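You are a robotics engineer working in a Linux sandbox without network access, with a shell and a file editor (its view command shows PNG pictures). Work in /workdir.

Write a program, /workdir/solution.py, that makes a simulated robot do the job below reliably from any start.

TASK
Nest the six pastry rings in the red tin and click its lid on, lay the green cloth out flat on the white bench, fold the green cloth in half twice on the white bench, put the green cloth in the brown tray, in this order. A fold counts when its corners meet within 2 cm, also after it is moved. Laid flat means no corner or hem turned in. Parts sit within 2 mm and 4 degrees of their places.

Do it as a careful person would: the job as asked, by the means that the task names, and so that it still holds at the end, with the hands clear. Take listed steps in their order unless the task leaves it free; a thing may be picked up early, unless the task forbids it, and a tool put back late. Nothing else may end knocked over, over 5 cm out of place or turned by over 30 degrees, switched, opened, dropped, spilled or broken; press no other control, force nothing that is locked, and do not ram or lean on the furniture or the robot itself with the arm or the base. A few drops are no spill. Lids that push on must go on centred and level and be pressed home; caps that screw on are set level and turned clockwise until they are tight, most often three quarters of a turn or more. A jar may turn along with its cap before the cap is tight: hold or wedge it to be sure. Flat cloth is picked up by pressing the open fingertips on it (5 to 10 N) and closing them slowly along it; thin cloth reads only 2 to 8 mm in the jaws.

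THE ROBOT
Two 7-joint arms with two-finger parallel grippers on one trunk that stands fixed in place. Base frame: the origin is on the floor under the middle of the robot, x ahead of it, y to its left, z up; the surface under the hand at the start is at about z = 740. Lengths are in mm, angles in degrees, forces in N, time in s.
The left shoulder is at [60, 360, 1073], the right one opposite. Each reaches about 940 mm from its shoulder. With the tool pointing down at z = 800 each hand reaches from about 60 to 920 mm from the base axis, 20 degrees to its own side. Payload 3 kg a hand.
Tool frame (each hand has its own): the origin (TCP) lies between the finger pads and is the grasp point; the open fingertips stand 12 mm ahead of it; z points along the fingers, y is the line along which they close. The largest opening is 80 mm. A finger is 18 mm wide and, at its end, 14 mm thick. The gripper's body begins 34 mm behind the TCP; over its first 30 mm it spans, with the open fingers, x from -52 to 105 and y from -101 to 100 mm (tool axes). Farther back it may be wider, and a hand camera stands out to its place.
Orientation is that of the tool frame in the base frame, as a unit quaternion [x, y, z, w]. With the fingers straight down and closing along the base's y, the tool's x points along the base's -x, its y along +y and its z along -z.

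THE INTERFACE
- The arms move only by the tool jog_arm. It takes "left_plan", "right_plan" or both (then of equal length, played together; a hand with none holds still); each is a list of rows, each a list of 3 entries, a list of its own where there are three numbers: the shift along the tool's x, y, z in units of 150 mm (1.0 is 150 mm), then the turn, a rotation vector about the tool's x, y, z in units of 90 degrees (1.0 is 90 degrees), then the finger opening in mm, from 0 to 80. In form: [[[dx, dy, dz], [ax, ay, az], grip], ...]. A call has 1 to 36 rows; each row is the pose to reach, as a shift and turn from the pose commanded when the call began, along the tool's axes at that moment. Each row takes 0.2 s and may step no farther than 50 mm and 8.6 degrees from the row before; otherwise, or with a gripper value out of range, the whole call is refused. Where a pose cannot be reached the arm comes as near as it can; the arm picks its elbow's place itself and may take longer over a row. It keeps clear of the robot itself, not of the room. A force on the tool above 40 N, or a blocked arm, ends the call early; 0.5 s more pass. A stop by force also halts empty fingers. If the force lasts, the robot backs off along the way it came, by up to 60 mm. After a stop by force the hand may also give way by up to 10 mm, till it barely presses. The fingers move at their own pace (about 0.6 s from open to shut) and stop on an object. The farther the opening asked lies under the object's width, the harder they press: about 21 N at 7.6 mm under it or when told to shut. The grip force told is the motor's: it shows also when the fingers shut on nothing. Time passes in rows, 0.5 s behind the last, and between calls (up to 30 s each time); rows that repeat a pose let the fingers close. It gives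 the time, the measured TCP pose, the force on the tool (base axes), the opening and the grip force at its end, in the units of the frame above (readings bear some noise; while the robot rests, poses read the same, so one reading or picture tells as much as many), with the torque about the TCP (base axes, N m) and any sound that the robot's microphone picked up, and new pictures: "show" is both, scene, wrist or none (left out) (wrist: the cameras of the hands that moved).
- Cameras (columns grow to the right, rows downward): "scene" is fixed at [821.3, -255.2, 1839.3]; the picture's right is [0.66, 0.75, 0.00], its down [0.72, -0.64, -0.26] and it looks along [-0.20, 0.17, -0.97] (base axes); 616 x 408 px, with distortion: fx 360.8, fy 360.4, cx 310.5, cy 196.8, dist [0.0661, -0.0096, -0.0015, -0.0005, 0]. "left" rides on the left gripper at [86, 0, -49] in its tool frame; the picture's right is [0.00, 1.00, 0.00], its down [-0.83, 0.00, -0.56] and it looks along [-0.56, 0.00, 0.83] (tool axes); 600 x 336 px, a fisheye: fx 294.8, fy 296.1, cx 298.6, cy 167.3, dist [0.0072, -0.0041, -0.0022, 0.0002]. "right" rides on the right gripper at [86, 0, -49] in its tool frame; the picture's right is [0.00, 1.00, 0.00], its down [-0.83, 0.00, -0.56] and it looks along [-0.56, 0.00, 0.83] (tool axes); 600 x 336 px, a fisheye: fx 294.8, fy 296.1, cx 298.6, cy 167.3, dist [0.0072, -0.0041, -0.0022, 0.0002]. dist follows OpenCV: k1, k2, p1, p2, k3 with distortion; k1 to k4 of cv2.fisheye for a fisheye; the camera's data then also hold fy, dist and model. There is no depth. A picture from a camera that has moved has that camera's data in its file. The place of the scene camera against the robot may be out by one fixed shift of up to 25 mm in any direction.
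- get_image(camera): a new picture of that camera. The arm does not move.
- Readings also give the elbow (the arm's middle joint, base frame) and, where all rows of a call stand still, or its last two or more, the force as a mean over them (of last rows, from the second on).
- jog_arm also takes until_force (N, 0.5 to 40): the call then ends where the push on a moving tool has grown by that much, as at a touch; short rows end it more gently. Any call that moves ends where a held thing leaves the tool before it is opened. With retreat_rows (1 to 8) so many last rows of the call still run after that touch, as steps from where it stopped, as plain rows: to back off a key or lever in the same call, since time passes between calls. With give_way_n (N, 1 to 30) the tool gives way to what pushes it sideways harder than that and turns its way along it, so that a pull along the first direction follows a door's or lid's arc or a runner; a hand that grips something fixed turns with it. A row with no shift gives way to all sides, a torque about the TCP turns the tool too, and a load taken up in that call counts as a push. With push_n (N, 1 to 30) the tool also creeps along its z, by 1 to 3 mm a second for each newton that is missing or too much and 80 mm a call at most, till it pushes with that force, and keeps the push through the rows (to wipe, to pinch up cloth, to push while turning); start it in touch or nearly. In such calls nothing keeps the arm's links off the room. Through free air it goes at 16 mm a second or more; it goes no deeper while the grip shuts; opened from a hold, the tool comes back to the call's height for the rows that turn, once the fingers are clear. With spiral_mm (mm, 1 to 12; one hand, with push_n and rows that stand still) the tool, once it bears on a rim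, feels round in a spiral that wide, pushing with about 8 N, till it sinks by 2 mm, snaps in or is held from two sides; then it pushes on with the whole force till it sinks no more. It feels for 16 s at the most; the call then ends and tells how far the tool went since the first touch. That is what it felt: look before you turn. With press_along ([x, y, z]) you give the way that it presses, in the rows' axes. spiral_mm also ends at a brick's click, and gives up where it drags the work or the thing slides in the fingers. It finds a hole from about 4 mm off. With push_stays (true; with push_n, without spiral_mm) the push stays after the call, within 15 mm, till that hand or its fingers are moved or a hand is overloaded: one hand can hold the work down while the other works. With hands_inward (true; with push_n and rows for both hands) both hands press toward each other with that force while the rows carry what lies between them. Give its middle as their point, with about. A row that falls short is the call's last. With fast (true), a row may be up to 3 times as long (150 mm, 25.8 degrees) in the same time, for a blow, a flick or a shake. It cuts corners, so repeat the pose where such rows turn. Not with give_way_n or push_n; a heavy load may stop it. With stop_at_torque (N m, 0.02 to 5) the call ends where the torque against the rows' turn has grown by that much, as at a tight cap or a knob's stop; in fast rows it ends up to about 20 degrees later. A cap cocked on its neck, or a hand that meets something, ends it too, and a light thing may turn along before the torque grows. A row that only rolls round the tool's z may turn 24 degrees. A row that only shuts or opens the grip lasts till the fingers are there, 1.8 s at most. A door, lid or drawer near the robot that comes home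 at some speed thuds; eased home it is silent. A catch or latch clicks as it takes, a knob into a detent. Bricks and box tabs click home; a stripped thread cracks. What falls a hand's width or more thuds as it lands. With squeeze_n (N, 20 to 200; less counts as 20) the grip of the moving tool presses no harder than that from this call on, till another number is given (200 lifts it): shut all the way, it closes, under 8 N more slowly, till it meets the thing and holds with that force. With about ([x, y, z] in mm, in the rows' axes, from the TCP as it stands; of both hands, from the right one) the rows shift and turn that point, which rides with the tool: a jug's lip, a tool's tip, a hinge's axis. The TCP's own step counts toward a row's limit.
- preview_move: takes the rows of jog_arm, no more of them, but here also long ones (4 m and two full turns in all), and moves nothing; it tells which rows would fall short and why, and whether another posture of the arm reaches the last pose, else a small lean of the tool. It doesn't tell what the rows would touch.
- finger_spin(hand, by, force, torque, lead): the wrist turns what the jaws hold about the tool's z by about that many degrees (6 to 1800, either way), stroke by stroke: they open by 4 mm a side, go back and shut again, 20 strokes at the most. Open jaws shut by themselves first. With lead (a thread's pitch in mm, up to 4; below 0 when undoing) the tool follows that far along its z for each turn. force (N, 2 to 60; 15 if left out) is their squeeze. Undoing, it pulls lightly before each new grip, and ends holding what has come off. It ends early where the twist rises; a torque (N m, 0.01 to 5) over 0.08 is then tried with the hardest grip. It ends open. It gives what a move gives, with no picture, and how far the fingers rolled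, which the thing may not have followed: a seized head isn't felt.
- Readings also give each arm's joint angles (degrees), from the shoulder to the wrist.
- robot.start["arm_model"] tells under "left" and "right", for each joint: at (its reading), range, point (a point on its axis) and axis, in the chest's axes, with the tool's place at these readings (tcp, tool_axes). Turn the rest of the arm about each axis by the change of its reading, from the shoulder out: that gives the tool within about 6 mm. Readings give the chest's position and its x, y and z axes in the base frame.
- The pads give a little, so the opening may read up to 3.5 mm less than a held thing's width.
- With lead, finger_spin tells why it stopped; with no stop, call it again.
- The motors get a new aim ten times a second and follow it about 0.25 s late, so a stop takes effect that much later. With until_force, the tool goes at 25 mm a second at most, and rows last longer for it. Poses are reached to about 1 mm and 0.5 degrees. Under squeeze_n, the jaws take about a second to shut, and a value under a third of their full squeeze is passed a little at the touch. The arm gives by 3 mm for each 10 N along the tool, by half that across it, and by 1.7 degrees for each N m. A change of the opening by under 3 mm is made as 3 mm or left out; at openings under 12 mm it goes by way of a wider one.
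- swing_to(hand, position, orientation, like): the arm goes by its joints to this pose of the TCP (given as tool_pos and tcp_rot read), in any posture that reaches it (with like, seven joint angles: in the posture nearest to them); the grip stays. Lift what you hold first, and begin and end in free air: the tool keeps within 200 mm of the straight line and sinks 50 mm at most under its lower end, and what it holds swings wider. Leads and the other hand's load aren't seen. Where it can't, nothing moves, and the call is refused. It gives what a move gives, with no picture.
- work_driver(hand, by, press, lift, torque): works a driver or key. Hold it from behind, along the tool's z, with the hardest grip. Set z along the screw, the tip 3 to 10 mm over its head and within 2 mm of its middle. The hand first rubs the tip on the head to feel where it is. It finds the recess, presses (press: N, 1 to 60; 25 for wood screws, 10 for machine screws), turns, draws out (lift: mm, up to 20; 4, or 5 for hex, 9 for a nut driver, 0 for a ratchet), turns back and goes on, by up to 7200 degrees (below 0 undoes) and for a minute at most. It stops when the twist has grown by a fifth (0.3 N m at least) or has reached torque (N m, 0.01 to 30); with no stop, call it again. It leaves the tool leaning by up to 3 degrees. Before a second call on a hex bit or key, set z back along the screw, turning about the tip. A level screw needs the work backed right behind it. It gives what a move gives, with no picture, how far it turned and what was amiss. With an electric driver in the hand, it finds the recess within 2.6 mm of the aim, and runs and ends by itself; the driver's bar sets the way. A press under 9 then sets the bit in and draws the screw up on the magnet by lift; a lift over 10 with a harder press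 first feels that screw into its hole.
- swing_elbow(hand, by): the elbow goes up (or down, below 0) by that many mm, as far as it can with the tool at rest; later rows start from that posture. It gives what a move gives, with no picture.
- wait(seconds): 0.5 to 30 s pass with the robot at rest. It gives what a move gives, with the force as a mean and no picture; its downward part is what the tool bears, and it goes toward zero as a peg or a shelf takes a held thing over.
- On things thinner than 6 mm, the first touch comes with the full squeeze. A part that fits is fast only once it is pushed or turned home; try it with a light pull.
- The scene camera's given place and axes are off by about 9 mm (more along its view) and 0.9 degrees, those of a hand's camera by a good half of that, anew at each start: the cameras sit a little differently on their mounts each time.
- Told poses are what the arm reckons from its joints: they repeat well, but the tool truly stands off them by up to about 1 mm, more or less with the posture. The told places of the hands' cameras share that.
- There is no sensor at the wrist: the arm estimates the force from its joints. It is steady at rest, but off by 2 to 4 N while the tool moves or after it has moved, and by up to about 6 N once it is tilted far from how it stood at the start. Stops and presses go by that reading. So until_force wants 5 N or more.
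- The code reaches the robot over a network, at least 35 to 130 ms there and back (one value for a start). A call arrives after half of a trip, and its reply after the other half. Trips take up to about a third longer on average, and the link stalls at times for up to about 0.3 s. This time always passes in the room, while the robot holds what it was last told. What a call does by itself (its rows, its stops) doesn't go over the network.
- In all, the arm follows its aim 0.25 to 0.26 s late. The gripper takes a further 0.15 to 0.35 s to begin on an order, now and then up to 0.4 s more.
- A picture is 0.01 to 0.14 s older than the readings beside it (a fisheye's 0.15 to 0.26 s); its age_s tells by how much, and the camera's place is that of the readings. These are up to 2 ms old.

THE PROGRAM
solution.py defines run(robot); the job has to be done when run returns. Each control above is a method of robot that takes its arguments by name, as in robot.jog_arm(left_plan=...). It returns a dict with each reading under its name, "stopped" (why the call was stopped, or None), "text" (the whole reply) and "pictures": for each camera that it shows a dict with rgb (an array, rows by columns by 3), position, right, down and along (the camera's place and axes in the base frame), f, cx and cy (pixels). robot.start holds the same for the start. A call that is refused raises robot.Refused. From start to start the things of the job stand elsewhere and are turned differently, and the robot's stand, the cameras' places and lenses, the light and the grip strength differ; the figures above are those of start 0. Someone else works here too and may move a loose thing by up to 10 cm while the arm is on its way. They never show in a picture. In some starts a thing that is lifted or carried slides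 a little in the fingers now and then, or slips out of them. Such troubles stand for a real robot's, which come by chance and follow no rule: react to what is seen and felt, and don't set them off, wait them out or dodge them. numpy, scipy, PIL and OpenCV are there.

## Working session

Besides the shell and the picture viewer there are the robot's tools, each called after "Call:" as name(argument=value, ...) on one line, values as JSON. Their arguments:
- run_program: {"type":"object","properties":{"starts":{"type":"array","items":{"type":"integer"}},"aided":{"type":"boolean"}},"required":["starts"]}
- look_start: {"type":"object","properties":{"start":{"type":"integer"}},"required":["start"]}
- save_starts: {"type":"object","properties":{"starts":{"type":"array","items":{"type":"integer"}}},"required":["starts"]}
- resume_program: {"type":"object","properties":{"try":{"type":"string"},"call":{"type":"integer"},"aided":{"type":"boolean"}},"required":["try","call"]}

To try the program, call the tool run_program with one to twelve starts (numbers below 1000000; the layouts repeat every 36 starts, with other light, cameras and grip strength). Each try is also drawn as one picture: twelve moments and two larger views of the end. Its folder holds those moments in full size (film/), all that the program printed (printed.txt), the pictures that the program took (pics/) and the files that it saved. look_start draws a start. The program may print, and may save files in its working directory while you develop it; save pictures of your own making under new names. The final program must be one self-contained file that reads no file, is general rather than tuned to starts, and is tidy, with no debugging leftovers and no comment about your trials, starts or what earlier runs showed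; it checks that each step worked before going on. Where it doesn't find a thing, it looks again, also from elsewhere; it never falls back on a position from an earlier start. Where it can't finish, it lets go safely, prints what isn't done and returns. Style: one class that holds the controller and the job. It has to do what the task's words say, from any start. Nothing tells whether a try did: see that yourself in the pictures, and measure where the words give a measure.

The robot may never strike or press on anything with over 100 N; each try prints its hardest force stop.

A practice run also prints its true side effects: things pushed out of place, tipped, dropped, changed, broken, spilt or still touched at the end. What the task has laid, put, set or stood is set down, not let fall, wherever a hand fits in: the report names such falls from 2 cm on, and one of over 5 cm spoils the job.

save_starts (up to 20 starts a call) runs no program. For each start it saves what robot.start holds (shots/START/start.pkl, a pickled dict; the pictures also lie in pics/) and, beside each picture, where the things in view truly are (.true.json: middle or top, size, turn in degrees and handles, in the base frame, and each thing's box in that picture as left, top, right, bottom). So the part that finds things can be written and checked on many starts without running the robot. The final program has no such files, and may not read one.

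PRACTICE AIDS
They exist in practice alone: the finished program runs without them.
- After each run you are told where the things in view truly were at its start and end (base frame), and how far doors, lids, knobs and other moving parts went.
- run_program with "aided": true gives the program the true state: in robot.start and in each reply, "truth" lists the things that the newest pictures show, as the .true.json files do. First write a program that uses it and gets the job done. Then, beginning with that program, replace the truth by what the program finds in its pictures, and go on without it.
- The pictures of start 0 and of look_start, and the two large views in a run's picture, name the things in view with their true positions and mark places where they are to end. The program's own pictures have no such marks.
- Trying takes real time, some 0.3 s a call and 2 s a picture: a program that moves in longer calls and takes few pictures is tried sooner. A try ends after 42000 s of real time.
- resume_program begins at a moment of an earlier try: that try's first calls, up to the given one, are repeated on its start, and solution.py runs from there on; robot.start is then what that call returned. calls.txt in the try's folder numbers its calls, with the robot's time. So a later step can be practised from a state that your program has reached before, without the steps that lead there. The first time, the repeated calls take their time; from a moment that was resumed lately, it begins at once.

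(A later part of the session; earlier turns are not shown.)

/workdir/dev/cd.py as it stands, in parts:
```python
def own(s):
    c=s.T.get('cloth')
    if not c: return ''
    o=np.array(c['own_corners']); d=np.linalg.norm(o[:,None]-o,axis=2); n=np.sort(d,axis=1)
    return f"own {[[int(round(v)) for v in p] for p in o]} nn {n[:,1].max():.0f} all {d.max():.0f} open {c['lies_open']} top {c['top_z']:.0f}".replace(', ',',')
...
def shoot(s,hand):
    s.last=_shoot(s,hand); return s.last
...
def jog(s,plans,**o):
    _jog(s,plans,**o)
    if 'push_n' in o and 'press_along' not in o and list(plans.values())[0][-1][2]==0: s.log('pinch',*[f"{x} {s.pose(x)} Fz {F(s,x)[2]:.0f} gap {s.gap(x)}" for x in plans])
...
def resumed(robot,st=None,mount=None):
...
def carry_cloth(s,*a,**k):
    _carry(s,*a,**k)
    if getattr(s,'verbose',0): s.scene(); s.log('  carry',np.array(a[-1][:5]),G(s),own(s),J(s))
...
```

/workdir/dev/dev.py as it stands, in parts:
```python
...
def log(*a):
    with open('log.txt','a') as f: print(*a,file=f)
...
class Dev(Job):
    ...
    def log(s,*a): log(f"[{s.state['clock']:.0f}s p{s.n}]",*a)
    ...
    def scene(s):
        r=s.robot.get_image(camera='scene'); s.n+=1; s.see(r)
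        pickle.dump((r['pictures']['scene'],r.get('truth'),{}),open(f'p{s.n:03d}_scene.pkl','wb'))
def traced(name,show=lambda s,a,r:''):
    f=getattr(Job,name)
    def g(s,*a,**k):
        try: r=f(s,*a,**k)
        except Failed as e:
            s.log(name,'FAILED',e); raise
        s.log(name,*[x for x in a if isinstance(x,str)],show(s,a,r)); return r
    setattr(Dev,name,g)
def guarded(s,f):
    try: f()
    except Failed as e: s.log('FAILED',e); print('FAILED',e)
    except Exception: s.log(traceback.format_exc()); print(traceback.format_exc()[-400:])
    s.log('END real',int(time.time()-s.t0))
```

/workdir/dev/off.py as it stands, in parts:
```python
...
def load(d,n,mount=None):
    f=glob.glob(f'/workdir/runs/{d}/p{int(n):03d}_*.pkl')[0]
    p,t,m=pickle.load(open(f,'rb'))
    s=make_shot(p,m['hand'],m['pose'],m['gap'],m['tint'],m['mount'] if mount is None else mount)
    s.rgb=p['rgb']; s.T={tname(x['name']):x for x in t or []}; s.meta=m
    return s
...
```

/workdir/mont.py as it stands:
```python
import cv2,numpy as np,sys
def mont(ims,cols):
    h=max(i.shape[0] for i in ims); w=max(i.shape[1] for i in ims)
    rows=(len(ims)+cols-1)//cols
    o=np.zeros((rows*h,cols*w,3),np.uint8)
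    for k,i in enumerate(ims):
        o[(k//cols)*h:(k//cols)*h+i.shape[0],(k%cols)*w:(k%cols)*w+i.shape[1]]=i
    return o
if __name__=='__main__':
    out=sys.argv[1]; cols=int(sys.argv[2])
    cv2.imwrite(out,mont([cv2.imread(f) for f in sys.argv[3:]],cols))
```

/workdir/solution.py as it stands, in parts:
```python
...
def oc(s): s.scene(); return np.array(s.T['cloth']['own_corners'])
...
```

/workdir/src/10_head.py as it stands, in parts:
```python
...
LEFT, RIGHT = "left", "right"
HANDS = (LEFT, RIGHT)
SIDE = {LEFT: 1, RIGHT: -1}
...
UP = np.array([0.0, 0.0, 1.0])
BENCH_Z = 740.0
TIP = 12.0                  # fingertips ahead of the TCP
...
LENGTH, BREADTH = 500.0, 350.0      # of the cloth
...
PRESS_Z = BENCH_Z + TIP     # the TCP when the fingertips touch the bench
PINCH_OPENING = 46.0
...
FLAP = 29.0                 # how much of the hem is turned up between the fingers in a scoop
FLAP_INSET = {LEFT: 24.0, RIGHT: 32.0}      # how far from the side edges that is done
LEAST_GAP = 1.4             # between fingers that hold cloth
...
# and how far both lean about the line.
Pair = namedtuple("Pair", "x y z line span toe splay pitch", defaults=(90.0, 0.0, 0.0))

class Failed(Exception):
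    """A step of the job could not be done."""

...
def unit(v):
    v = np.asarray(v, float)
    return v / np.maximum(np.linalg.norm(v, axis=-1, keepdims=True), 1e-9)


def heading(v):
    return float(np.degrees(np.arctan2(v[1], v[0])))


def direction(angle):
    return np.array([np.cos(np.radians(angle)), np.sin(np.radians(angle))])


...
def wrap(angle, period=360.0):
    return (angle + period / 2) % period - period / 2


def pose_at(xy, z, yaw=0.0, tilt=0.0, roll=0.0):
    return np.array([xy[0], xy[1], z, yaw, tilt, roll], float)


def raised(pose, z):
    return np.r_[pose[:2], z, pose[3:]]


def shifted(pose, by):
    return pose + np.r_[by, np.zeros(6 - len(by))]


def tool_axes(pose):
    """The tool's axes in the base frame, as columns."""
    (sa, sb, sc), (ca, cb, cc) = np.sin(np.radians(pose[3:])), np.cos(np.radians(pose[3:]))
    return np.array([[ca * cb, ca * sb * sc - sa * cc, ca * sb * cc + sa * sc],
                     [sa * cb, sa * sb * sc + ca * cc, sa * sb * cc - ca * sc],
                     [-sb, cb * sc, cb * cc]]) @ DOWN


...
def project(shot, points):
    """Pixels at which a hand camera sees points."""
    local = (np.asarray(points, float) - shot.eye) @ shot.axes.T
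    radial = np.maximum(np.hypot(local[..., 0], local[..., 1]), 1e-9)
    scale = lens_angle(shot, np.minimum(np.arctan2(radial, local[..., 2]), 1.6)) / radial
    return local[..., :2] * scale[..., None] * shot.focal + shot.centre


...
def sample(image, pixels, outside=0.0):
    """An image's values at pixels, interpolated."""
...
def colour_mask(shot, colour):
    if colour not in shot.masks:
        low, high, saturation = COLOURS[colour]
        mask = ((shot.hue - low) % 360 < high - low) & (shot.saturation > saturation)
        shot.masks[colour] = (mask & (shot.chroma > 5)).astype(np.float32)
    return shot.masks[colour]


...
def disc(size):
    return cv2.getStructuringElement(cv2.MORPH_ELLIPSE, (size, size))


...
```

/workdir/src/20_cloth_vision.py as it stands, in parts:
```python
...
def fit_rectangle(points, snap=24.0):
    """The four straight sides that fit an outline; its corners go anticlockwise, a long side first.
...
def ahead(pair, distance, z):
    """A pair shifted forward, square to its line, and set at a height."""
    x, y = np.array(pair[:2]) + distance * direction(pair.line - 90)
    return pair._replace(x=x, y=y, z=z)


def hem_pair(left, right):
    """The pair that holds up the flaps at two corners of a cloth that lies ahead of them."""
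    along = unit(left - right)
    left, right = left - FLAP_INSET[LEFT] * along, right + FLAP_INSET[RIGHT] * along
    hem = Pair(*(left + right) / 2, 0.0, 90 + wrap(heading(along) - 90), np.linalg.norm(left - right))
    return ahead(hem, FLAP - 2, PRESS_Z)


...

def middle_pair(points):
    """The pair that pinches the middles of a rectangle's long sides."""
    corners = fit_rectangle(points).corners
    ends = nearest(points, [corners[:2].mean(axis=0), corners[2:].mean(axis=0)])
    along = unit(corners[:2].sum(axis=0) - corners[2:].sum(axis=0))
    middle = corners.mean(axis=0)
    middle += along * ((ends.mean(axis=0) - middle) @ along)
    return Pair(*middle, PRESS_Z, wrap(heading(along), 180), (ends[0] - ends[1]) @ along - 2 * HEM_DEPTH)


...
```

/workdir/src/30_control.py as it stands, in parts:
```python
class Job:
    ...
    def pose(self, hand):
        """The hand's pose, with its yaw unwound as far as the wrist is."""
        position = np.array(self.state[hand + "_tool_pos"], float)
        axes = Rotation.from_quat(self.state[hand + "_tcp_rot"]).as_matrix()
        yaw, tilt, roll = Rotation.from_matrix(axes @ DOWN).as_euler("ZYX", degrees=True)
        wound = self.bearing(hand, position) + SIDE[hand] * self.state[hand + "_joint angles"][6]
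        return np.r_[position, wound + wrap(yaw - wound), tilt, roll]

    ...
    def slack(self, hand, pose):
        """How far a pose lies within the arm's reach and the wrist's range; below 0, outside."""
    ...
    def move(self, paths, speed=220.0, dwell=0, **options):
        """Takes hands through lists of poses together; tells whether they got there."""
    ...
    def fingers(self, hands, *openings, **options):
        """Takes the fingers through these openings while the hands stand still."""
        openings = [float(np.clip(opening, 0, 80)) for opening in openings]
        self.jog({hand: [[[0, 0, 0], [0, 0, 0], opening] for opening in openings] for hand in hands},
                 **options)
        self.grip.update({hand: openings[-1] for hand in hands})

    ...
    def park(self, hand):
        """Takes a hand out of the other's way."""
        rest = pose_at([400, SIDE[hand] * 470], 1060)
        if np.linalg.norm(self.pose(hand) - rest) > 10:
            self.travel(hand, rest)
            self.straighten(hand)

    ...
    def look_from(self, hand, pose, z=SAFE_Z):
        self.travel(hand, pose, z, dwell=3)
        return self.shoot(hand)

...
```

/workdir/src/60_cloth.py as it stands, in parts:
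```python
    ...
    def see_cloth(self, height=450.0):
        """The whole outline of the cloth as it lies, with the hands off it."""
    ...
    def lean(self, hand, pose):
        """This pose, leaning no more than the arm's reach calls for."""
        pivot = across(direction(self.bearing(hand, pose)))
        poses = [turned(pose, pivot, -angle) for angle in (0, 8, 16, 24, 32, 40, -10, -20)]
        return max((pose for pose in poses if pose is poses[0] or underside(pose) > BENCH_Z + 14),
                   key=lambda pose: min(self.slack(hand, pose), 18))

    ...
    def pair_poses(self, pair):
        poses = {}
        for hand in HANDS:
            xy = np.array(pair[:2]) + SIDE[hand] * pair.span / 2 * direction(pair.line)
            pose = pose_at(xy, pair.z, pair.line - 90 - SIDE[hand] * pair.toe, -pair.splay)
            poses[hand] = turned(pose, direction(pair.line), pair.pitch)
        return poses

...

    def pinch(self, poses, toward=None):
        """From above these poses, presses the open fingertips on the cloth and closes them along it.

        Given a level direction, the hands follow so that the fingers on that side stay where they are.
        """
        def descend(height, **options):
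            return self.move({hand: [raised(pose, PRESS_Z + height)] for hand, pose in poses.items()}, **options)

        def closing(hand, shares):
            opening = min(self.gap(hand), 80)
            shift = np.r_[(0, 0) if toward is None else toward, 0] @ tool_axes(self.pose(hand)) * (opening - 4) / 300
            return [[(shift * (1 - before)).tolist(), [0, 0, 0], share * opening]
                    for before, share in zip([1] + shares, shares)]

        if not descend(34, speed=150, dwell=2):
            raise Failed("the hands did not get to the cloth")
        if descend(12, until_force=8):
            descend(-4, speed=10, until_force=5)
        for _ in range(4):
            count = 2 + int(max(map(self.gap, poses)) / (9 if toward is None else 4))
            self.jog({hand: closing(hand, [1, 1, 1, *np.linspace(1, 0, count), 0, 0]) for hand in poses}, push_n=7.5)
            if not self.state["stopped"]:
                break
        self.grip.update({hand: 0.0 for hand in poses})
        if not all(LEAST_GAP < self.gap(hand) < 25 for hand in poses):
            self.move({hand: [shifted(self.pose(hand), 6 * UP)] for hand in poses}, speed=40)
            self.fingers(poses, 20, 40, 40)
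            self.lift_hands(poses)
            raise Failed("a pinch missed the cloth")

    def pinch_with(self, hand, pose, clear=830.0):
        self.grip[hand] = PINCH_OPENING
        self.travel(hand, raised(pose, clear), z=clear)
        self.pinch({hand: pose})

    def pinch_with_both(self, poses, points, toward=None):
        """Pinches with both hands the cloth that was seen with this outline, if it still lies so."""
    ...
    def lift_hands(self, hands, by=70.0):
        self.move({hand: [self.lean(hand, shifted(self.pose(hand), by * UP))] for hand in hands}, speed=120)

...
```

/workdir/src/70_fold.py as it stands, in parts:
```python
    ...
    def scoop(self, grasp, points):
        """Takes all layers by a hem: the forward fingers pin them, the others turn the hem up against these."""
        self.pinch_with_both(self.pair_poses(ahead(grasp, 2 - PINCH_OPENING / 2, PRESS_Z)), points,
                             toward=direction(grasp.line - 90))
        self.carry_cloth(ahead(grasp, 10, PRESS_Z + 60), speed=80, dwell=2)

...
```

```bash
cd /workdir && cat dev/dev.py dev/cd.py dev/c4.py build.sh mv.py mz.py dev/off.py; ls runs | tail -30; cat shots/27/*.true.json | head -80
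```

```text
import pickle, time, traceback
np.set_printoptions(precision=1, suppress=True, linewidth=220)
def log(*a):
    with open('log.txt','a') as f: print(*a,file=f)
def tname(n): return n.replace(' pastry ring','').replace('red tin lid','lid').replace('red tin','tin').replace('green cloth','cloth')
class Dev(Job):
    n=0
    def __init__(s,robot):
        super().__init__(robot); s.T={}; s.see(robot.start); s.t0=time.time()
    def see(s,r):
        for t in r.get('truth') or []: s.T[tname(t['name'])]=t
    def log(s,*a): log(f"[{s.state['clock']:.0f}s p{s.n}]",*a)
    def jog(s,plans,**o):
        super().jog(plans,**o)
        for l in s.state['text'].split('\n'):
            if not l.startswith(('left_','right_','chest','clock','left joints allow','right joints allow','stops so far')) and 'as much as was asked' not in l: s.log('  !',l[:200])
    def shoot(s,hand):
        real=s.robot.get_image; box={}
        class P:
            def get_image(_,camera):
                box['r']=real(camera=camera); return box['r']
        rob=s.robot; s.robot=P()
        try: shot=super().shoot(hand)
        finally: s.robot=rob
        s.n+=1; s.see(box['r']); shot.n=s.n
        pickle.dump((box['r']['pictures'][hand],box['r'].get('truth'),dict(hand=hand,pose=shot.pose,gap=s.gap(hand),tint=s.tint[hand],mount=s.mount[hand])),open(f'p{s.n:03d}_{hand}.pkl','wb'))
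        return shot
    def scene(s):
        r=s.robot.get_image(camera='scene'); s.n+=1; s.see(r)
        pickle.dump((r['pictures']['scene'],r.get('truth'),{}),open(f'p{s.n:03d}_scene.pkl','wb'))
def traced(name,show=lambda s,a,r:''):
    f=getattr(Job,name)
    def g(s,*a,**k):
        try: r=f(s,*a,**k)
        except Failed as e:
            s.log(name,'FAILED',e); raise
        s.log(name,*[x for x in a if isinstance(x,str)],show(s,a,r)); return r
    setattr(Dev,name,g)
def guarded(s,f):
    try: f()
    except Failed as e: s.log('FAILED',e); print('FAILED',e)
    except Exception: s.log(traceback.format_exc()); print(traceback.format_exc()[-400:])
    s.log('END real',int(time.time()-s.t0))
def own(s):
    c=s.T.get('cloth')
    if not c: return ''
    o=np.array(c['own_corners']); d=np.linalg.norm(o[:,None]-o,axis=2); n=np.sort(d,axis=1)
    return f"own {[[int(round(v)) for v in p] for p in o]} nn {n[:,1].max():.0f} all {d.max():.0f} open {c['lies_open']} top {c['top_z']:.0f}".replace(', ',',')
def mapimg(s,shot,points=None):
    rgb=pickle.load(open(f'p{shot.n:03d}_{shot.hand}.pkl','rb'))[0]['rgb']
    im=map_of(shot,np.ascontiguousarray(rgb[...,::-1]))
    if points is not None:
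        for c in find_corners(points): cv2.circle(im,tuple(int(v) for v in to_cells(c.tip)),4,(0,255,255),1)
    for p in (s.T.get('cloth') or {}).get('own_corners',[]): cv2.drawMarker(im,tuple(int(v) for v in to_cells(p)),(0,0,255),cv2.MARKER_CROSS,5,1)
    cv2.imwrite(f'm{shot.n:03d}.jpg',im[:400,130:650][::-1,::-1])
_shoot=Dev.shoot
def shoot(s,hand):
    s.last=_shoot(s,hand); return s.last
Dev.shoot=shoot
def rs(r): return f"mid {r.middle} ax {r.axis:.0f} L {r.lengths} B {r.breadths} rough {r.rough:.0f} blunt {r.blunt:.0f}"
def see_show(s,a,r):
    r=r[0]
    mapimg(s,s.last,r)
    if r is None: return 'none'
    return f"area {area(r)/1e3:.0f} "+' '.join(f"({c.tip[0]:.0f},{c.tip[1]:.0f} a{c.angle:.0f} b{c.blunt:.0f})" for c in find_corners(r))+'\n      '+rs(fit_rectangle(r))+'\n      '+own(s)
traced('cloth_outline',see_show)
def G(s): return f"gaps {s.gap(LEFT)} {s.gap(RIGHT)}"
def F(s,h): return np.array(s.state[h+'_contact_force'])
_jog=Dev.jog
def jog(s,plans,**o):
    _jog(s,plans,**o)
    if 'push_n' in o and 'press_along' not in o and list(plans.values())[0][-1][2]==0: s.log('pinch',*[f"{x} {s.pose(x)} Fz {F(s,x)[2]:.0f} gap {s.gap(x)}" for x in plans])
Dev.jog=jog
traced('stretch',lambda s,a,r:f"{r:.0f} {G(s)} F {F(s,LEFT)} {F(s,RIGHT)}")
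traced('trail',lambda s,a,r:f"{a[1]:.0f} gap {s.gap(a[0])}")
traced('lay',lambda s,a,r:f"{G(s)} {s.pose(LEFT)} {s.pose(RIGHT)}")
traced('slide_tin',lambda s,a,r:f"{s.places['tin']}")
traced('find_tray',lambda s,a,r:rs(s.tray)+f" true {s.T.get('brown tray',{}).get('centre')}")
traced('make_room',lambda s,a,r:f"work {s.work} near {s.near_edge:.0f} left {s.left_edge:.0f}")
traced('choose_edge',lambda s,a,r:'none' if r is None else f"{r.corners[LEFT].tip} {r.corners[RIGHT].tip} way {r.way} flaw {r.flaw:.0f} over {r.overhang:.0f}")
for _n in ('put_down','lay_by_diagonal','lay_by_edge','take_anywhere','fold_by_middle','fold_by_hem','scoop','stow','slide_tray','spread'): traced(_n)
_seam=seam_contrast
def seam_contrast(shot,start,along):
    r=_seam(shot,start,along); log(f'   seam p{shot.n} {start} {heading(along):.0f} {r:.3f}'); return r
MOUNTS={27:([4.58,-3.06,6.69,.52,-.66,.04,.32],[-2.85,-2.75,8.06,-.21,.23,-.01,.33]),11:([.93,1.96,-12.39,-.07,.4,-.62,.09],[4.05,3.38,.16,-.43,.86,.04,.12])}
def resumed(robot,st=None,mount=None):
    s=Dev(robot); s.scene()
    s.mount={h:np.array(m,float) for h,m in zip(HANDS,mount or MOUNTS[st])}
    for h in HANDS: s.grip[h]=80. if s.gap(h)>12 else 0.
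    b=s.T['white bench']['top']; s.near_edge=b[0]-340; s.left_edge=b[1]+610
    t=s.T.get('tin') or s.T['lid']; s.places={'tin':np.r_[t['centre'][:2],BENCH_Z]}; s.places['lid']=s.places['tin']; s.nested=[*RINGS,'lid']
    c=np.array(s.T['brown tray']['centre'][:2] if 'brown tray' in s.T else s.T['shift tray']['top'][:2]); s.tray_home=(np.array([b[0]-140,b[1]-400.]),0.)
    s.tray=SimpleNamespace(middle=c,axis=0.,corners=c+np.array([[-160,-125],[160,-125],[160,125],[-160,125.]]))
    s.work=np.array([max(s.near_edge+190,600),max(b[1]+70,20)],float); s.cloth=np.array(s.T['cloth']['centre'][:2])
    return s
_carry=Job.carry_cloth
def carry_cloth(s,*a,**k):
    _carry(s,*a,**k)
    if getattr(s,'verbose',0): s.scene(); s.log('  carry',np.array(a[-1][:5]),G(s),own(s),J(s))
Job.carry_cloth=carry_cloth
def J(s): return ' '.join(str([int(q) for q in s.state[h+'_joint angles']]).replace(' ','') for h in HANDS)
traced('free_corners',lambda s,a,r:f"{r} {own(s)}")
def oc(s): s.scene(); return np.array(s.T['cloth']['own_corners'])
def pinned(s,hands,way,gaps,force):
    plans={}
    for h in hands:
        g0=s.gap(h); v=np.r_[way,0]@tool_axes(s.pose(h))
        plans[h]=[[(v*(g0-max(l,4))/300).tolist(),[0,0,0],float(o)] for o,l in zip(gaps,[g0]+list(gaps[:-1]))]
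        s.grip[h]=float(gaps[-1])
    s.jog(plans,push_n=force)
def scoop(s,xy,fw,yaw,vB,pitch,force=8,op=46.):
    h=LEFT; pics=[]
    a=turned(pose_at(xy+(vB-op/2)*fw,PRESS_Z,yaw),across(fw),-pitch); s.grip[h]=op
    ax=tool_axes(a); y=ax[:,1]*np.sign(ax[:2,1]@fw); assert pitch==0 or y[2]*pitch>0
    a[:2]-=TIP*ax[:2,2]
    s.travel(h,raised(a,785),z=800,dwell=2)
    s.go(h,raised(a,PRESS_Z+14),until_force=8); s.go(h,raised(a,PRESS_Z-4),speed=10,until_force=5)
    s.fingers([h],op,op,op,op,push_n=force); zs=[s.pose(h)[2]]
    for g in (vB-8,vB-19,0):
        pinned(s,[h],fw,[*np.linspace(s.gap(h),g,2+int((s.gap(h)-g)/4))[1:],g,g],force); zs.append(s.pose(h)[2]); pics.append(s.shoot(h).n)
    g0=s.gap(h); p=s.pose(h); s.go(h,shifted(p,np.r_[5*fw,45]),speed=80,dwell=2); pics.append(s.shoot(h).n)
    s.scene(); log('SCOOP',vB,pitch,force,'z',np.array(zs),'gap',g0,s.gap(h),pics,own(s))
    s.go(h,shifted(p,np.r_[0,0,6]),speed=60,dwell=1)
    s.grip[h]=20.; s.go(h,shifted(p,np.r_[-8*fw,6]),speed=15,dwell=2)
    s.grip[h]=30.; s.go(h,shifted(p,np.r_[-(vB+12)*fw,6]),speed=40,dwell=1)
    s.go(h,shifted(s.pose(h),45*UP),dwell=2)
def exp(s):
    s.park(RIGHT); ax=direction(59); d=direction(149)
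    scoop(s,np.array([404,10.])-28*d,ax,-31,31,7)
    for k,(vB,pitch,force) in zip((300,220,140),((31,7,8),(31,0,16),(36,7,8))):
        o=oc(s); e=o[2,:2]+(o[3,:2]-o[2,:2])*k/350
        scoop(s,e,-d,-121,vB,pitch,force)
def run(robot):
    s=resumed(robot,27); guarded(s,lambda:exp(s))
#!/bin/bash
cd /workdir
if [ -n "$1" ]; then cat src/[1-8]*.py dev/dev.py "$@" > solution.py; else cat src/*.py > solution.py; fi
python3 -m py_compile solution.py && date
import sys,glob,cv2,pickle,numpy as np
from mont import mont
# mv.py RUN cols items : N = picture, mN = map
d=sorted(glob.glob(f'runs/{sys.argv[1]}*'))[-1]; ims=[]
for n in sys.argv[3:]:
    dd=d
    if ':' in n: dd,n=n.split(':'); dd=sorted(glob.glob(f'runs/*{dd}'))[-1]
    if n[0]=='m': im=cv2.imread(f'{dd}/m{int(n[1:]):03d}.jpg')[30:340,20:520]
    else:
        f=glob.glob(f'{dd}/p{int(n):03d}_*.pkl')[0]; im=np.ascontiguousarray(pickle.load(open(f,'rb'))[0]['rgb'][...,::-1])
        im=cv2.resize(im[10:345,120:560],(407,310)) if 'scene' in f else cv2.resize(im,(500,280),interpolation=cv2.INTER_AREA)
    im=np.ascontiguousarray(im); cv2.putText(im,n,(3,14),0,.5,(0,255,255),1); ims.append(im)
cv2.imwrite('view/a.png',mont(ims,int(sys.argv[2])))
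import sys,glob,cv2,pickle,numpy as np
from mont import mont
# mz.py RUN cols items : zoom on fingers
d=sorted(glob.glob(f'runs/{sys.argv[1]}*'))[-1]; ims=[]
for n in sys.argv[3:]:
    f=glob.glob(f'{d}/p{int(n):03d}_*.pkl')[0]; im=np.ascontiguousarray(pickle.load(open(f,'rb'))[0]['rgb'][...,::-1])
    im=im[136:336,140:460]; im=np.clip(im*(140/np.percentile(im,80)),0,255).astype(np.uint8)
    im=cv2.resize(im,None,fx=1.25,fy=1.25,interpolation=cv2.INTER_CUBIC); cv2.putText(im,n,(3,14),0,.5,(0,255,255),1); ims.append(im)
cv2.imwrite('view/a.png',mont(ims,int(sys.argv[2])))
import pickle,glob,sys,os
exec(open('/workdir/src/10_head.py').read())
for _f in sorted(glob.glob('/workdir/src/2*.py')): exec(open(_f).read())
sys.path.insert(0,'/workdir')
from mont import mont
np.set_printoptions(precision=2, suppress=True, linewidth=200)
def tname(n): return n.replace(' pastry ring','').replace('red tin lid','lid').replace('red tin','tin').replace('green cloth','cloth')
def load(d,n,mount=None):
    f=glob.glob(f'/workdir/runs/{d}/p{int(n):03d}_*.pkl')[0]
    p,t,m=pickle.load(open(f,'rb'))
    s=make_shot(p,m['hand'],m['pose'],m['gap'],m['tint'],m['mount'] if mount is None else mount)
    s.rgb=p['rgb']; s.T={tname(x['name']):x for x in t or []}; s.meta=m
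    return s
def big(s,k=3): return cv2.resize(cv2.cvtColor(s.rgb,cv2.COLOR_RGB2BGR),None,fx=k,fy=k,interpolation=cv2.INTER_CUBIC)
def dots(im,px,c,k=3,r=2):
    for p in np.reshape(px,(-1,2)): cv2.circle(im,tuple(int(round(v)) for v in (p+.5)*k-.5),r,c,-1)
017_start27
018_start27
019_start27
020_start27
021_start27
022_start27
023_start27
024_start27
025_start27
026_start27
027_start27
028_start27
029_start27
030_start27
031_start27
032_start27
033_start27
034_start27
035_start27
036_start27
037_start27
038_start27
039_start27
040_start27
041_start27
042_start27
043_start27
044_start27
045_start27
046_start27cat: 'shots/27/*.true.json': No such file or directory
```

```bash
cd /workdir && cat runs/045_start27/log.txt | cut -c1-330 | head -50; grep -h "END real" runs/014_*/log.txt runs/010_*/log.txt runs/031*/log.txt; ls shots/27; python3 -c "
import json,glob
for f in glob.glob('shots/27/pics/*scene*.true.json'):
    d=json.load(open(f))
    for t in (d if isinstance(d,list) else d.get('things',d)):
        if 'cloth' in str(t)[:60]: print(json.dumps(t)[:900])
"
```

```text
[666s p2] cloth_outline area 91 (405,10 a92 b0) (619,-121 a86 b4) (806,191 a81 b2) (588,318 a97 b4)
      mid [604.3  99.5] ax 59 L [364.7 357.8] B [252.6 251.3] rough 4 blunt 4
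      own [[598,315,742],[414,18,741],[404,10,744],[585,316,743]] nn 13 all 361 open 0.52 top 753
[668s p3] cloth_outline area 91 (404,11 a92 b2) (619,-121 a87 b4) (806,191 a81 b2) (587,318 a95 b4)
      mid [604.2  99.7] ax 59 L [364.5 357.8] B [252.9 251.7] rough 4 blunt 4
      own [[598,315,742],[414,18,741],[404,10,744],[585,316,743]] nn 13 all 361 open 0.52 top 753
[688s p5] pinch left [441.   21.8 755.5 -31.8  -0.    0.3] Fz 8 gap 2.6 right [607.2 -80.2 754.7 148.5  -0.3  -0.3] Fz 7 gap 3.7
[689s p6]   carry [528.6 -20.  812.  148.4 195.7] gaps 2.6 2.6 own [[597,311,742],[420,8,741],[423,42,797],[583,310,742]] nn 66 all 351 open 0.49 top 811 [7,25,29,134,-27,26,28] [-3,41,32,108,-33,40,-98]
[689s p7] scoop 
[693s p8]   carry [ 607.2  107.8 1116.   148.4  195.7] gaps 2.6 2.6 own [[628,106,743],[685,45,870],[503,169,1104],[516,183,776]] nn 321 all 387 open 0.09 top 1117 [-10,-10,32,122,6,67,-13] [9,40,39,62,-25,76,-104]
[697s p10]   carry [ 425.    90.  1116.    90.   195.7] gaps 2.6 2.6 own [[498,-16,742],[417,-11,872],[422,212,1104],[431,205,775]] nn 322 all 435 open 0.09 top 1117 [1,-29,21,139,11,68,-73] [0,-11,40,121,8,67,-52]
[701s p12]   carry [670.   90.  906.   90.  195.7] gaps 2.6 2.6 own [[499,-11,741],[548,-14,760],[668,211,895],[475,203,741]] nn 247 all 319 open 0.35 top 907 [-2,27,19,107,-12,47,-66] [5,42,31,88,-24,56,-46]
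[704s p14]   carry [580.   90.  845.   90.  195.7] gaps 2.6 2.6 own [[499,-11,741],[548,-12,759],[578,214,833],[475,204,741]] nn 138 all 256 open 0.33 top 846 [-2,22,19,127,-14,32,-62] [5,36,30,108,-26,42,-38]
[704s p17] free_corners {'left': array([480.1, 203.9]), 'right': array([420.8, -76. ])} own [[499,-11,741],[548,-12,759],[578,214,833],[475,204,741]] nn 138 all 256 open 0.33 top 846
[708s p18]   carry [488.5  60.  780.   78.  195.7] gaps 2.6 2.6 own [[499,-11,741],[545,-16,756],[512,181,768],[475,204,741]] nn 51 all 231 open 0.26 top 785 [3,26,17,136,-23,19,-60] [8,31,25,130,-32,24,-17]
[710s p20]   carry [484.6  60.8 766.5  78.  195.7] gaps 2.6 2.6 own [[499,-11,741],[543,-17,756],[508,182,756],[475,204,741]] nn 47 all 232 open 0.26 top 782 [5,27,15,136,-25,17,-58] [10,32,24,129,-33,23,-15]
[716s p21] fold_by_hem 
[723s p22] cloth_outline area 53 (410,-83 a68 b13) (584,-102 a99 b4) (598,211 a83 b4) (486,205 a144 b8) (439,186 a93 b3)
      mid [504.9  54. ] ax 85 L [313.5 267.6] B [160.9 186.4] rough 22 blunt 7
      own [[488,-11,741],[533,-19,755],[441,180,741],[479,207,741]] nn 48 all 233 open 0.3 top 781
[723s p22] MARK fold2
Pair(x=np.float64(448.17797152844327), y=np.float64(53.148383357888186), z=752.0, line=81.27238787067961, span=np.float64(211.6348239501073), toe=90.0, splay=0.0, pitch=0.0) {'left': array([-0.1,  0. , -1. ]), 'right': array([-0.1,  0. , -1. ])}
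[723s p22] END real 315
[495s p62] END real 1339
[390s p54] END real 755
[454s p70] END real 711
[446s p57] END real 1298
[322s p50] END real 594
[287s p42] END real 494
[301s p46] END real 324
[284s p42] END real 311
[326s p42] END real 365
[302s p50] END real 330
[333s p47] END real 358
[696s p12] END real 266
pics
start.pkl
{"name": "green cloth", "centre": [585.0, -75.0, 760.0], "corners": [[698.0, -140.0, 748.0], [692.0, -30.0, 762.0], [477.0, 2.0, 773.0], [530.0, -203.0, 748.0]], "top_z": 808.0, "own_corners": [[497.0, 20.0, 741.0], [618.0, -23.0, 741.0], [642.0, -65.0, 760.0], [501.0, -171.0, 742.0]], "lies_open": 0.22, "box": [272, 183, 364, 285]}
```

```bash
cd /workdir
python3 - <<'EOF'
import re
p='src/60_cloth.py'; s=open(p).read()
old=s[s.index('    def pinch(self, poses, toward=None):'):s.index('    def pinch_with(self')]
new='''    def rub(self, hands, opening, toward=None, push=7.5):
        """Presses the fingertips on the cloth and takes them slowly along it to an opening.

        Given a level direction, the hands follow so that the fingers on that side stay where they are.
        """
        def plan(hand):
            now = min(self.gap(hand), 80)
            gaps = [self.grip[hand]] * 3 + [*np.linspace(now, opening, count), opening, opening]
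            way = np.r_[(0, 0) if toward is None else toward, 0] @ tool_axes(self.pose(hand)) / 300
            return [[(way * (max(now, 4) - max(before, 4))).tolist(), [0, 0, 0], float(gap)]
                    for before, gap in zip([now] * 4 + gaps[3:], gaps)]

        for _ in range(4):
            count = 2 + int(max(abs(self.gap(hand) - opening) for hand in hands) / (9 if toward is None else 4))
            self.jog({hand: plan(hand) for hand in hands}, push_n=push)
            if not self.state["stopped"]:
                break
            self.grip.update({hand: min(self.gap(hand), 80) for hand in hands})
        self.grip.update({hand: opening for hand in hands})

    def pinch(self, poses, toward=None):
        """From above these poses, presses the open fingertips on the cloth and closes them along it."""
        def descend(height, **options):
            return self.move({hand: [raised(pose, PRESS_Z + height)] for hand, pose in poses.items()}, **options)

        if not descend(34, speed=150, dwell=2):
            raise Failed("the hands did not get to the cloth")
        if descend(12, until_force=8):
            descend(-4, speed=10, until_force=5)
        self.rub(poses, 0.0, toward)
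        if not all(LEAST_GAP < self.gap(hand) < 25 for hand in poses):
            self.move({hand: [shifted(self.pose(hand), 6 * UP)] for hand in poses}, speed=40)
            self.fingers(poses, 20, 40, 40)
            self.lift_hands(poses)
            raise Failed("a pinch missed the cloth")

'''
s=s.replace(old,new); open(p,'w').write(s)

p='src/20_cloth_vision.py'; s=open(p).read()
old=s[s.index('def hem_pair('):s.index('def middle_pair(')]
new='''def hem_pair(tips, depth=FLAP - 2):
    """The pair that holds a cloth this far ahead of the hem between two corners."""
    along = unit(tips[LEFT] - tips[RIGHT])
    left, right = (tips[hand] - SIDE[hand] * FLAP_INSET[hand] * along for hand in HANDS)
    hem = Pair(*(left + right) / 2, 0.0, 90 + wrap(heading(along) - 90), np.linalg.norm(left - right))
    return ahead(hem, depth, PRESS_Z)


def end_tips(points, forward):
    """The left and right corners of a rectangle's rear side and of its front side, as seen along a heading."""
    corners = fit_rectangle(points).corners
    corners = corners[np.argsort(corners @ direction(forward))]
    return [dict(zip(HANDS, end[np.argsort(end @ direction(forward - 90))])) for end in (corners[:2], corners[2:])]


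def corner_on_bench(shot, tip, forward, outward):
    """Where a picture shows a corner of cloth still lying, about where one was lifted; else None."""
    depths, sides = np.arange(-30.0, 40.0), np.arange(-50.0, 30.0)
    xy = tip + depths[:, None, None] * forward + sides[:, None] * outward
    pixels = project(shot, np.dstack([xy, np.full(xy.shape[:2], BENCH_Z + 2)]))
    cloth = sample(colour_mask(shot, "cloth") * shot.visible, pixels) > 0.5
    cloth = cv2.morphologyEx(cloth.astype(np.uint8), cv2.MORPH_OPEN, disc(5))
    if cloth.sum() < 200:
        return None
    depth = np.median(depths[cloth.argmax(axis=0)][cloth.any(axis=0)])
    side = np.median(sides[::-1][cloth[:, ::-1].argmax(axis=1)][cloth.any(axis=1)])
    return tip + depth * forward + side * outward


'''
s=s.replace(old,new); open(p,'w').write(s)

p='src/70_fold.py'; s=open(p).read()
old=s[s.index('    def scoop('):]
new='''    def scoop(self, tips, points):
        """Takes all layers by a hem: the forward fingers pin them, the others turn the hem up against these.

        A layer that stays on the bench is taken in a further scoop, with the held ones laid over it.
        """
        grasp = hem_pair(tips)
        forward, along = direction(grasp.line - 90), direction(grasp.line)
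        self.pinch_with_both(self.pair_poses(hem_pair(tips, FLAP - PINCH_OPENING / 2)), points, toward=forward)
        for _ in range(5):
            self.carry_cloth(ahead(grasp, 40, PRESS_Z + 55), speed=80, dwell=3)
            seen = {hand: corner_on_bench(self.shoot(hand), tips[hand], forward, SIDE[hand] * along) for hand in HANDS}
            missed = {hand: tip + 5 * forward for hand, tip in seen.items() if tip is not None}
            if not missed:
                return grasp
            tips = {**tips, **missed}
            self.carry_cloth(ahead(grasp, 4, PRESS_Z + 14), speed=80)
            grasp = hem_pair(tips)
            self.carry_cloth(ahead(grasp, 0, PRESS_Z + 7), speed=30, dwell=1)
            self.rub(missed, PINCH_OPENING, forward, push=5)
            self.rub(missed, 0.0, forward)
        raise Failed("a layer of the cloth stays on the bench")

    def lay_flap(self, end, way, floor):
        """Sets the held hem down on what lies at this height, and strokes its flap forward (1) or back (-1)."""
        self.carry_cloth(ahead(end, 0, floor + TIP + 8.5), speed=40, dwell=1)
        for opening, distance, speed in ((20.0, 8, 15), (24.0, FLAP + 12, 40)):
            self.grip.update({hand: opening for hand in HANDS})
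            self.move({hand: [pose] for hand, pose in self.pair_poses(
                ahead(end, way * distance, floor + TIP + 8.5)).items()}, speed=speed, dwell=1)
        self.lift_hands(HANDS)
        aside = 50 * direction(end.line)
        self.move({hand: [self.lean(hand, shifted(self.pose(hand), SIDE[hand] * aside))] for hand in HANDS})

    def fold_by_hem(self, points):
        """Takes the halved cloth by one end and lays that over onto the other."""
        rear, front = end_tips(points, 60.0)
        grasp = self.scoop(rear, points)
        end = hem_pair(front, -FLAP - 5)._replace(span=grasp.span)
        middle = Pair(*np.mean([grasp, end], axis=0))
        top = PRESS_Z + np.linalg.norm(np.subtract(end[:2], grasp[:2])) / 2 - 15
        self.carry_cloth(ahead(middle, -18, top), ahead(middle, 18, top), ahead(end, -16, PRESS_Z + 34), speed=100)
        self.cloth = np.array(ahead(end, FLAP - BREADTH / 4, 0)[:2])
        self.lay_flap(end, 1, BENCH_Z + 6)
'''
s=s.replace(old,new); open(p,'w').write(s)
p='src/10_head.py'; s=open(p).read()
s=s.replace('0.0, 0.0))\n\nclass Failed','0.0, 0.0))\n\n\nclass Failed'); open(p,'w').write(s)
p='dev/cd.py'; s=open(p).read()
s=s.replace("'scoop','stow',","'scoop',").replace("""traced('free_corners',lambda s,a,r:f"{r} {own(s)}")\n""","")
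s+='''_cob=corner_on_bench
def corner_on_bench(shot,tip,f,o):
    r=_cob(shot,tip,f,o); log(f'   left behind p{shot.n} {shot.hand}',None if r is None else np.array([(r-tip)@f,(r-tip)@o])); return r
def side_views(s,xy,yaws,hand=LEFT):
    s.grip[hand]=80.
    for yaw in yaws:
        p=pose_at(np.array(xy)-25*direction(yaw),795,yaw); s.look_from(hand,p,z=800)
'''
open(p,'w').write(s)
EOF
cat > dev/c4.py <<'EOF'
def exp(s):
    s.verbose=1
    pts=s.see_cloth(); s.fold_by_hem(pts)
    pts=s.see_cloth(); s.log('MARK fold2',own(s)); s.scene()
    s.park(RIGHT); o=oc(s); side_views(s,o[:,:2].mean(0),(-30,-75,-120))
def run(robot):
    s=resumed(robot,27); guarded(s,lambda:exp(s))
EOF
./build.sh dev/cd.py dev/c4.py
```

```text
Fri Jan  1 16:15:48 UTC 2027
```

Call:
resume_program(try="031_start27", call=367, aided=true)

```text
start 27: the program ran to its end; ended at 709 s after 29 calls; force stops 0; side effects: dough cloth is still touched; picture: runs/047_start27/film.png
truly, at the start (base frame, mm): red tin middle [520.0, 266.0, 750.0], turned -20.0 degrees; purple pastry ring middle [623.0, 287.0, 755.0], turned 5.0 degrees; green pastry ring middle [376.0, 263.0, 755.0], turned -68.0 degrees; yellow pastry ring middle [446.0, 399.0, 755.0], turned -130.0 degrees; orange pastry ring middle [666.0, 416.0, 755.0], turned 42.0 degrees; pink pastry ring middle [537.0, 479.0, 755.0], turned 57.0 degrees; teal pastry ring middle [602.0, 146.0, 755.0], turned 48.0 degrees; red tin lid middle [747.0, 204.0, 764.0], turned -171.0 degrees; green cloth middle [585.0, -75.0, 760.0], its own corners [[497.0, 20.0, 741.0], [618.0, -23.0, 741.0], [642.0, -65.0, 760.0], [501.0, -171.0, 742.0]], 22% lying open; white bench top [660.0, -10.0, 740.0], turned -90.0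 degrees; shift tray top [520.0, -410.0, 744.0], turned -90.0 degrees; brown tray middle [520.0, -410.0, 755.0], turned -90.0 degrees
truly, at the end (base frame, mm): red tin middle [523.0, 465.0, 750.0], turned -26.0 degrees; red tin lid middle [523.0, 465.0, 774.0], turned -176.0 degrees; green cloth middle [649.0, 174.0, 747.0], its own corners [[600.0, 306.0, 742.0], [581.0, 267.0, 767.0], [571.0, 274.0, 764.0], [585.0, 304.0, 746.0]], 25% lying open; white bench top [660.0, -10.0, 740.0], turned -90.0 degrees; shift tray top [520.0, -410.0, 744.0], turned -90.0 degrees
FAILED the hands were held up
```

```bash
cd /workdir && cut -c1-260 runs/047*/log.txt
```

```text
[666s p2] cloth_outline area 90 (404,10 a91 b2) (619,-121 a86 b3) (805,191 a81 b3) (587,313 a95 b5)
      mid [604.2  98.2] ax 59 L [363.9 353.2] B [249.4 252.1] rough 7 blunt 3
      own [[598,315,742],[414,18,741],[404,10,744],[585,316,743]] nn 13 all 361 open 0.52 top 753
[686s p4] pinch left [440.   19.8 756.2 -31.2   0.    0. ] Fz 8 gap 2.4 right [606.1 -81.9 756.9 148.4   0.1   0.1] Fz 9 gap 7.9
[688s p5]   carry [543.5   3.7 807.  148.5 196.1] gaps 2.4 2.2 own [[602,306,742],[420,8,741],[440,67,789],[588,306,743]] nn 79 all 349 open 0.47 top 803 [5,25,28,134,-29,25,26] [2,43,28,102,-29,41,-101]
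   left behind p6 left [  9. -11.]
   left behind p7 right None
[690s p8]   carry [524.7 -27.  766.  148.5 196.1] gaps 2.4 2.2 own [[602,306,742],[419,8,741],[421,35,750],[588,306,743]] nn 29 all 350 open 0.48 top 764 [13,31,23,131,-34,22,34] [0,43,26,108,-31,34,-101]
[691s p9]   carry [532.4 -27.9 759.  145.1 185.5] gaps 2.4 2.2 own [[602,306,743],[420,9,741],[436,38,744],[587,305,743]] nn 33 all 348 open 0.48 top 761 [12,33,23,129,-35,22,30] [2,44,24,108,-32,33,-97]
[700s p9] pinch left [456.4  24.4 755.2 -34.7  -0.3   0.2] Fz 8 gap 4.0
[702s p10]   carry [555.2   4.9 807.  145.1 185.5] gaps 4.0 2.0 own [[600,305,743],[469,64,793],[460,72,791],[585,303,743]] nn 15 all 279 open 0.42 top 805 [3,27,28,132,-28,26,20] [2,43,27,102,-28,41,-99]
   left behind p11 left None
   left behind p12 right None
[702s p12] scoop 
[706s p13]   carry [668.6 210.2 786.  150.9 185.5] gaps 4.0 2.0 own [[600,306,743],[578,259,777],[568,266,774],[585,304,747]] nn 16 all 62 open 0.25 top 788 [-12,30,21,127,-25,25,0] [24,77,22,50,-36,25,-97]
[708s p13]   ! right hand out of reach, approached as far as the arm can: row 2 (row 2: the arm is stretched; short by 3.0 mm and 2.0 degrees)
[708s p13] fold_by_hem FAILED the hands were held up
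[708s p13] FAILED the hands were held up
[708s p13] END real 205
```

```bash
cd /workdir && python3 mv.py 047 3 6 7 11 12 13
```

```text
(no output)
```

View /workdir/view/a.png

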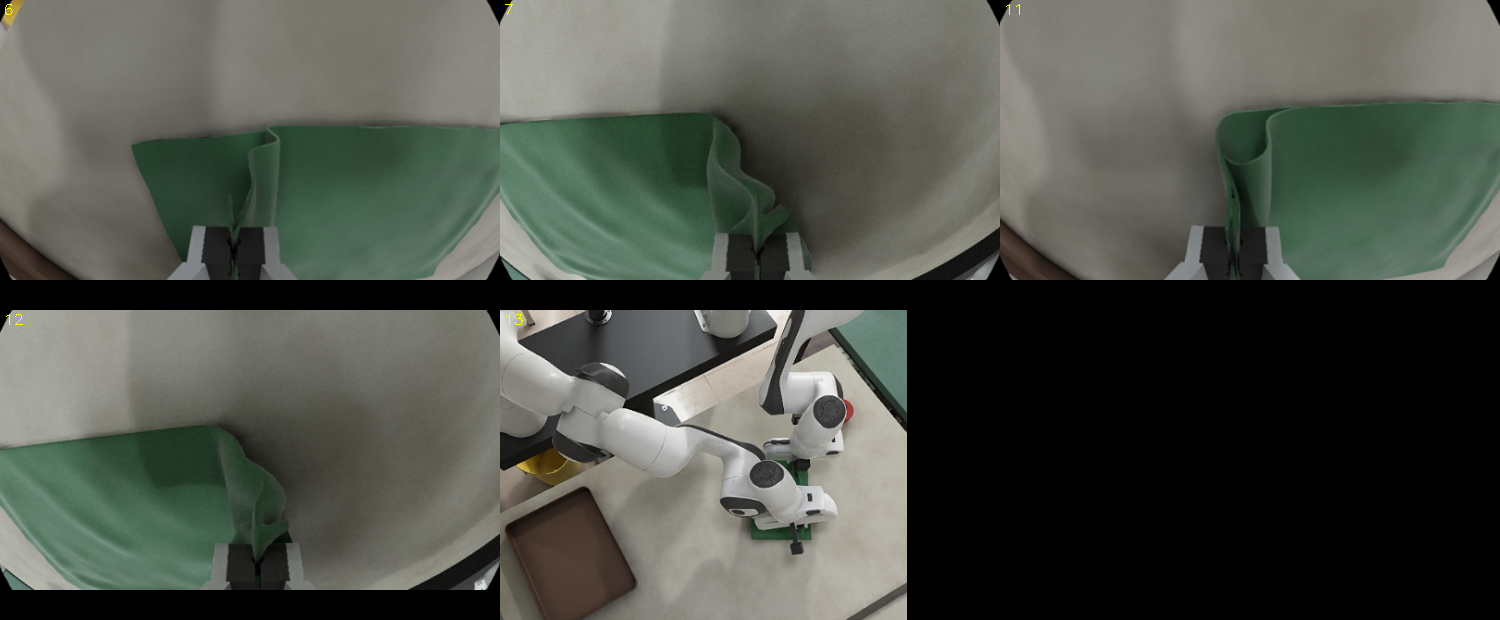

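```bash
cd /workdir
python3 - <<'EOF'
p='src/20_cloth_vision.py'; s=open(p).read()
s=s.replace('''def corner_on_bench(shot, tip, forward, outward):
    """Where a picture shows a corner of cloth still lying, about where one was lifted; else None."""
    depths, sides = np.arange(-30.0, 40.0), np.arange(-50.0, 30.0)
    xy = tip + depths[:, None, None] * forward + sides[:, None] * outward''','''def corner_on_bench(shot, tip, inward, outward):
    """Where a picture shows a corner of cloth lying, near a place; else None.

    The cloth is taken to lie inward of its hem, and to end outward along it.
    """
    depths, sides = np.arange(-45.0, 40.0), np.arange(-50.0, 45.0)
    xy = tip + depths[:, None, None] * inward + sides[:, None] * outward''').replace("return tip + depth * forward + side * outward","return tip + depth * inward + side * outward")
open(p,'w').write(s)
p='src/70_fold.py'; s=open(p).read()
old=s[s.index('    def fold_by_hem('):]
new='''    def fold_by_hem(self, points):
        """Takes the halved cloth by one end, draws it within reach and lays that end over onto the other."""
        def landing(tips):
            return hem_pair(tips, -FLAP - 5)._replace(span=grasp.span)

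        def reachable(pull):
            poses = self.pair_poses(ahead(landing(front), -pull + FLAP, PRESS_Z + 15))
            return min(8, *(self.slack(hand, pose) for hand, pose in poses.items()))

        rear, front = end_tips(points, 60.0)
        grasp = self.scoop(rear, points)
        forward, along = direction(grasp.line - 90), direction(grasp.line)
        half = np.linalg.norm(np.subtract(landing(front)[:2], grasp[:2])) / 2
        pull, top = max(range(0, 200, 10), key=reachable), PRESS_Z + half - 15
        self.carry_cloth(ahead(grasp, 20 - pull, PRESS_Z + 55), ahead(grasp, half - 35 - pull, top), speed=100, dwell=3)
        front = {hand: corner_on_bench(self.shoot(hand), front[hand] - pull * forward, -forward, SIDE[hand] * along)
                 for hand in HANDS}
        if any(tip is None for tip in front.values()):
            raise Failed("the far corners of the cloth are not seen")
        end = landing(front)
        self.carry_cloth(ahead(end, -half - 18, top), ahead(end, 18 - half, top), ahead(end, -16, PRESS_Z + 34), speed=100)
        self.cloth = np.array(ahead(end, FLAP - BREADTH / 4, 0)[:2])
        self.lay_flap(end, 1, BENCH_Z + 6)
'''
s=s.replace(old,new); open(p,'w').write(s)
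EOF
./build.sh dev/cd.py dev/c4.py
```

```text
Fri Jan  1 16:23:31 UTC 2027
```

Call:
resume_program(try="031_start27", call=367, aided=true)

```text
start 27: the program ran to its end; ended at 690 s after 15 calls; force stops 0; side effects: none; picture: runs/048_start27/film.png
truly, at the start (base frame, mm): red tin middle [520.0, 266.0, 750.0], turned -20.0 degrees; purple pastry ring middle [623.0, 287.0, 755.0], turned 5.0 degrees; green pastry ring middle [376.0, 263.0, 755.0], turned -68.0 degrees; yellow pastry ring middle [446.0, 399.0, 755.0], turned -130.0 degrees; orange pastry ring middle [666.0, 416.0, 755.0], turned 42.0 degrees; pink pastry ring middle [537.0, 479.0, 755.0], turned 57.0 degrees; teal pastry ring middle [602.0, 146.0, 755.0], turned 48.0 degrees; red tin lid middle [747.0, 204.0, 764.0], turned -171.0 degrees; green cloth middle [585.0, -75.0, 760.0], its own corners [[497.0, 20.0, 741.0], [618.0, -23.0, 741.0], [642.0, -65.0, 760.0], [501.0, -171.0, 742.0]], 22% lying open; white bench top [660.0, -10.0, 740.0], turned -90.0 degrees; shift tray top [520.0, -410.0, 744.0], turned -90.0 degrees; brown tray middle [520.0, -410.0, 755.0], turned -90.0 degrees
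truly, at the end (base frame, mm): red tin middle [523.0, 465.0, 750.0], turned -26.0 degrees; red tin lid middle [523.0, 465.0, 774.0], turned -176.0 degrees; green cloth middle [603.0, 95.0, 742.0], its own corners [[602.0, 307.0, 743.0], [416.0, 8.0, 741.0], [409.0, -4.0, 743.0], [587.0, 305.0, 743.0]], 50% lying open; white bench top [660.0, -10.0, 740.0], turned -90.0 degrees; shift tray top [520.0, -410.0, 744.0], turned -90.0 degrees; brown tray middle [520.0, -410.0, 755.0], turned -90.0 degrees
FAILED a pinch missed the cloth
```

```bash
cd /workdir && cut -c1-240 runs/048*/log.txt
```

```text
[666s p2] cloth_outline area 90 (404,11 a91 b2) (620,-121 a86 b4) (805,190 a83 b3) (587,317 a96 b5)
      mid [604.2  99.3] ax 59 L [362.5 357.2] B [252.1 252.8] rough 4 blunt 5
      own [[598,315,742],[414,18,741],[404,10,744],[585,316,743]] nn 13 all 361 open 0.52 top 753
[686s p4] pinch left [440.2  20.2 755.5 -31.7  -0.5  -0.1] Fz 6 gap 0.0 right [606.8 -80.1 755.4 148.5   0.1  -0.1] Fz 5 gap 2.2
[690s p4] scoop FAILED a pinch missed the cloth
[690s p4] fold_by_hem FAILED a pinch missed the cloth
[690s p4] FAILED a pinch missed the cloth
[690s p4] END real 78
```

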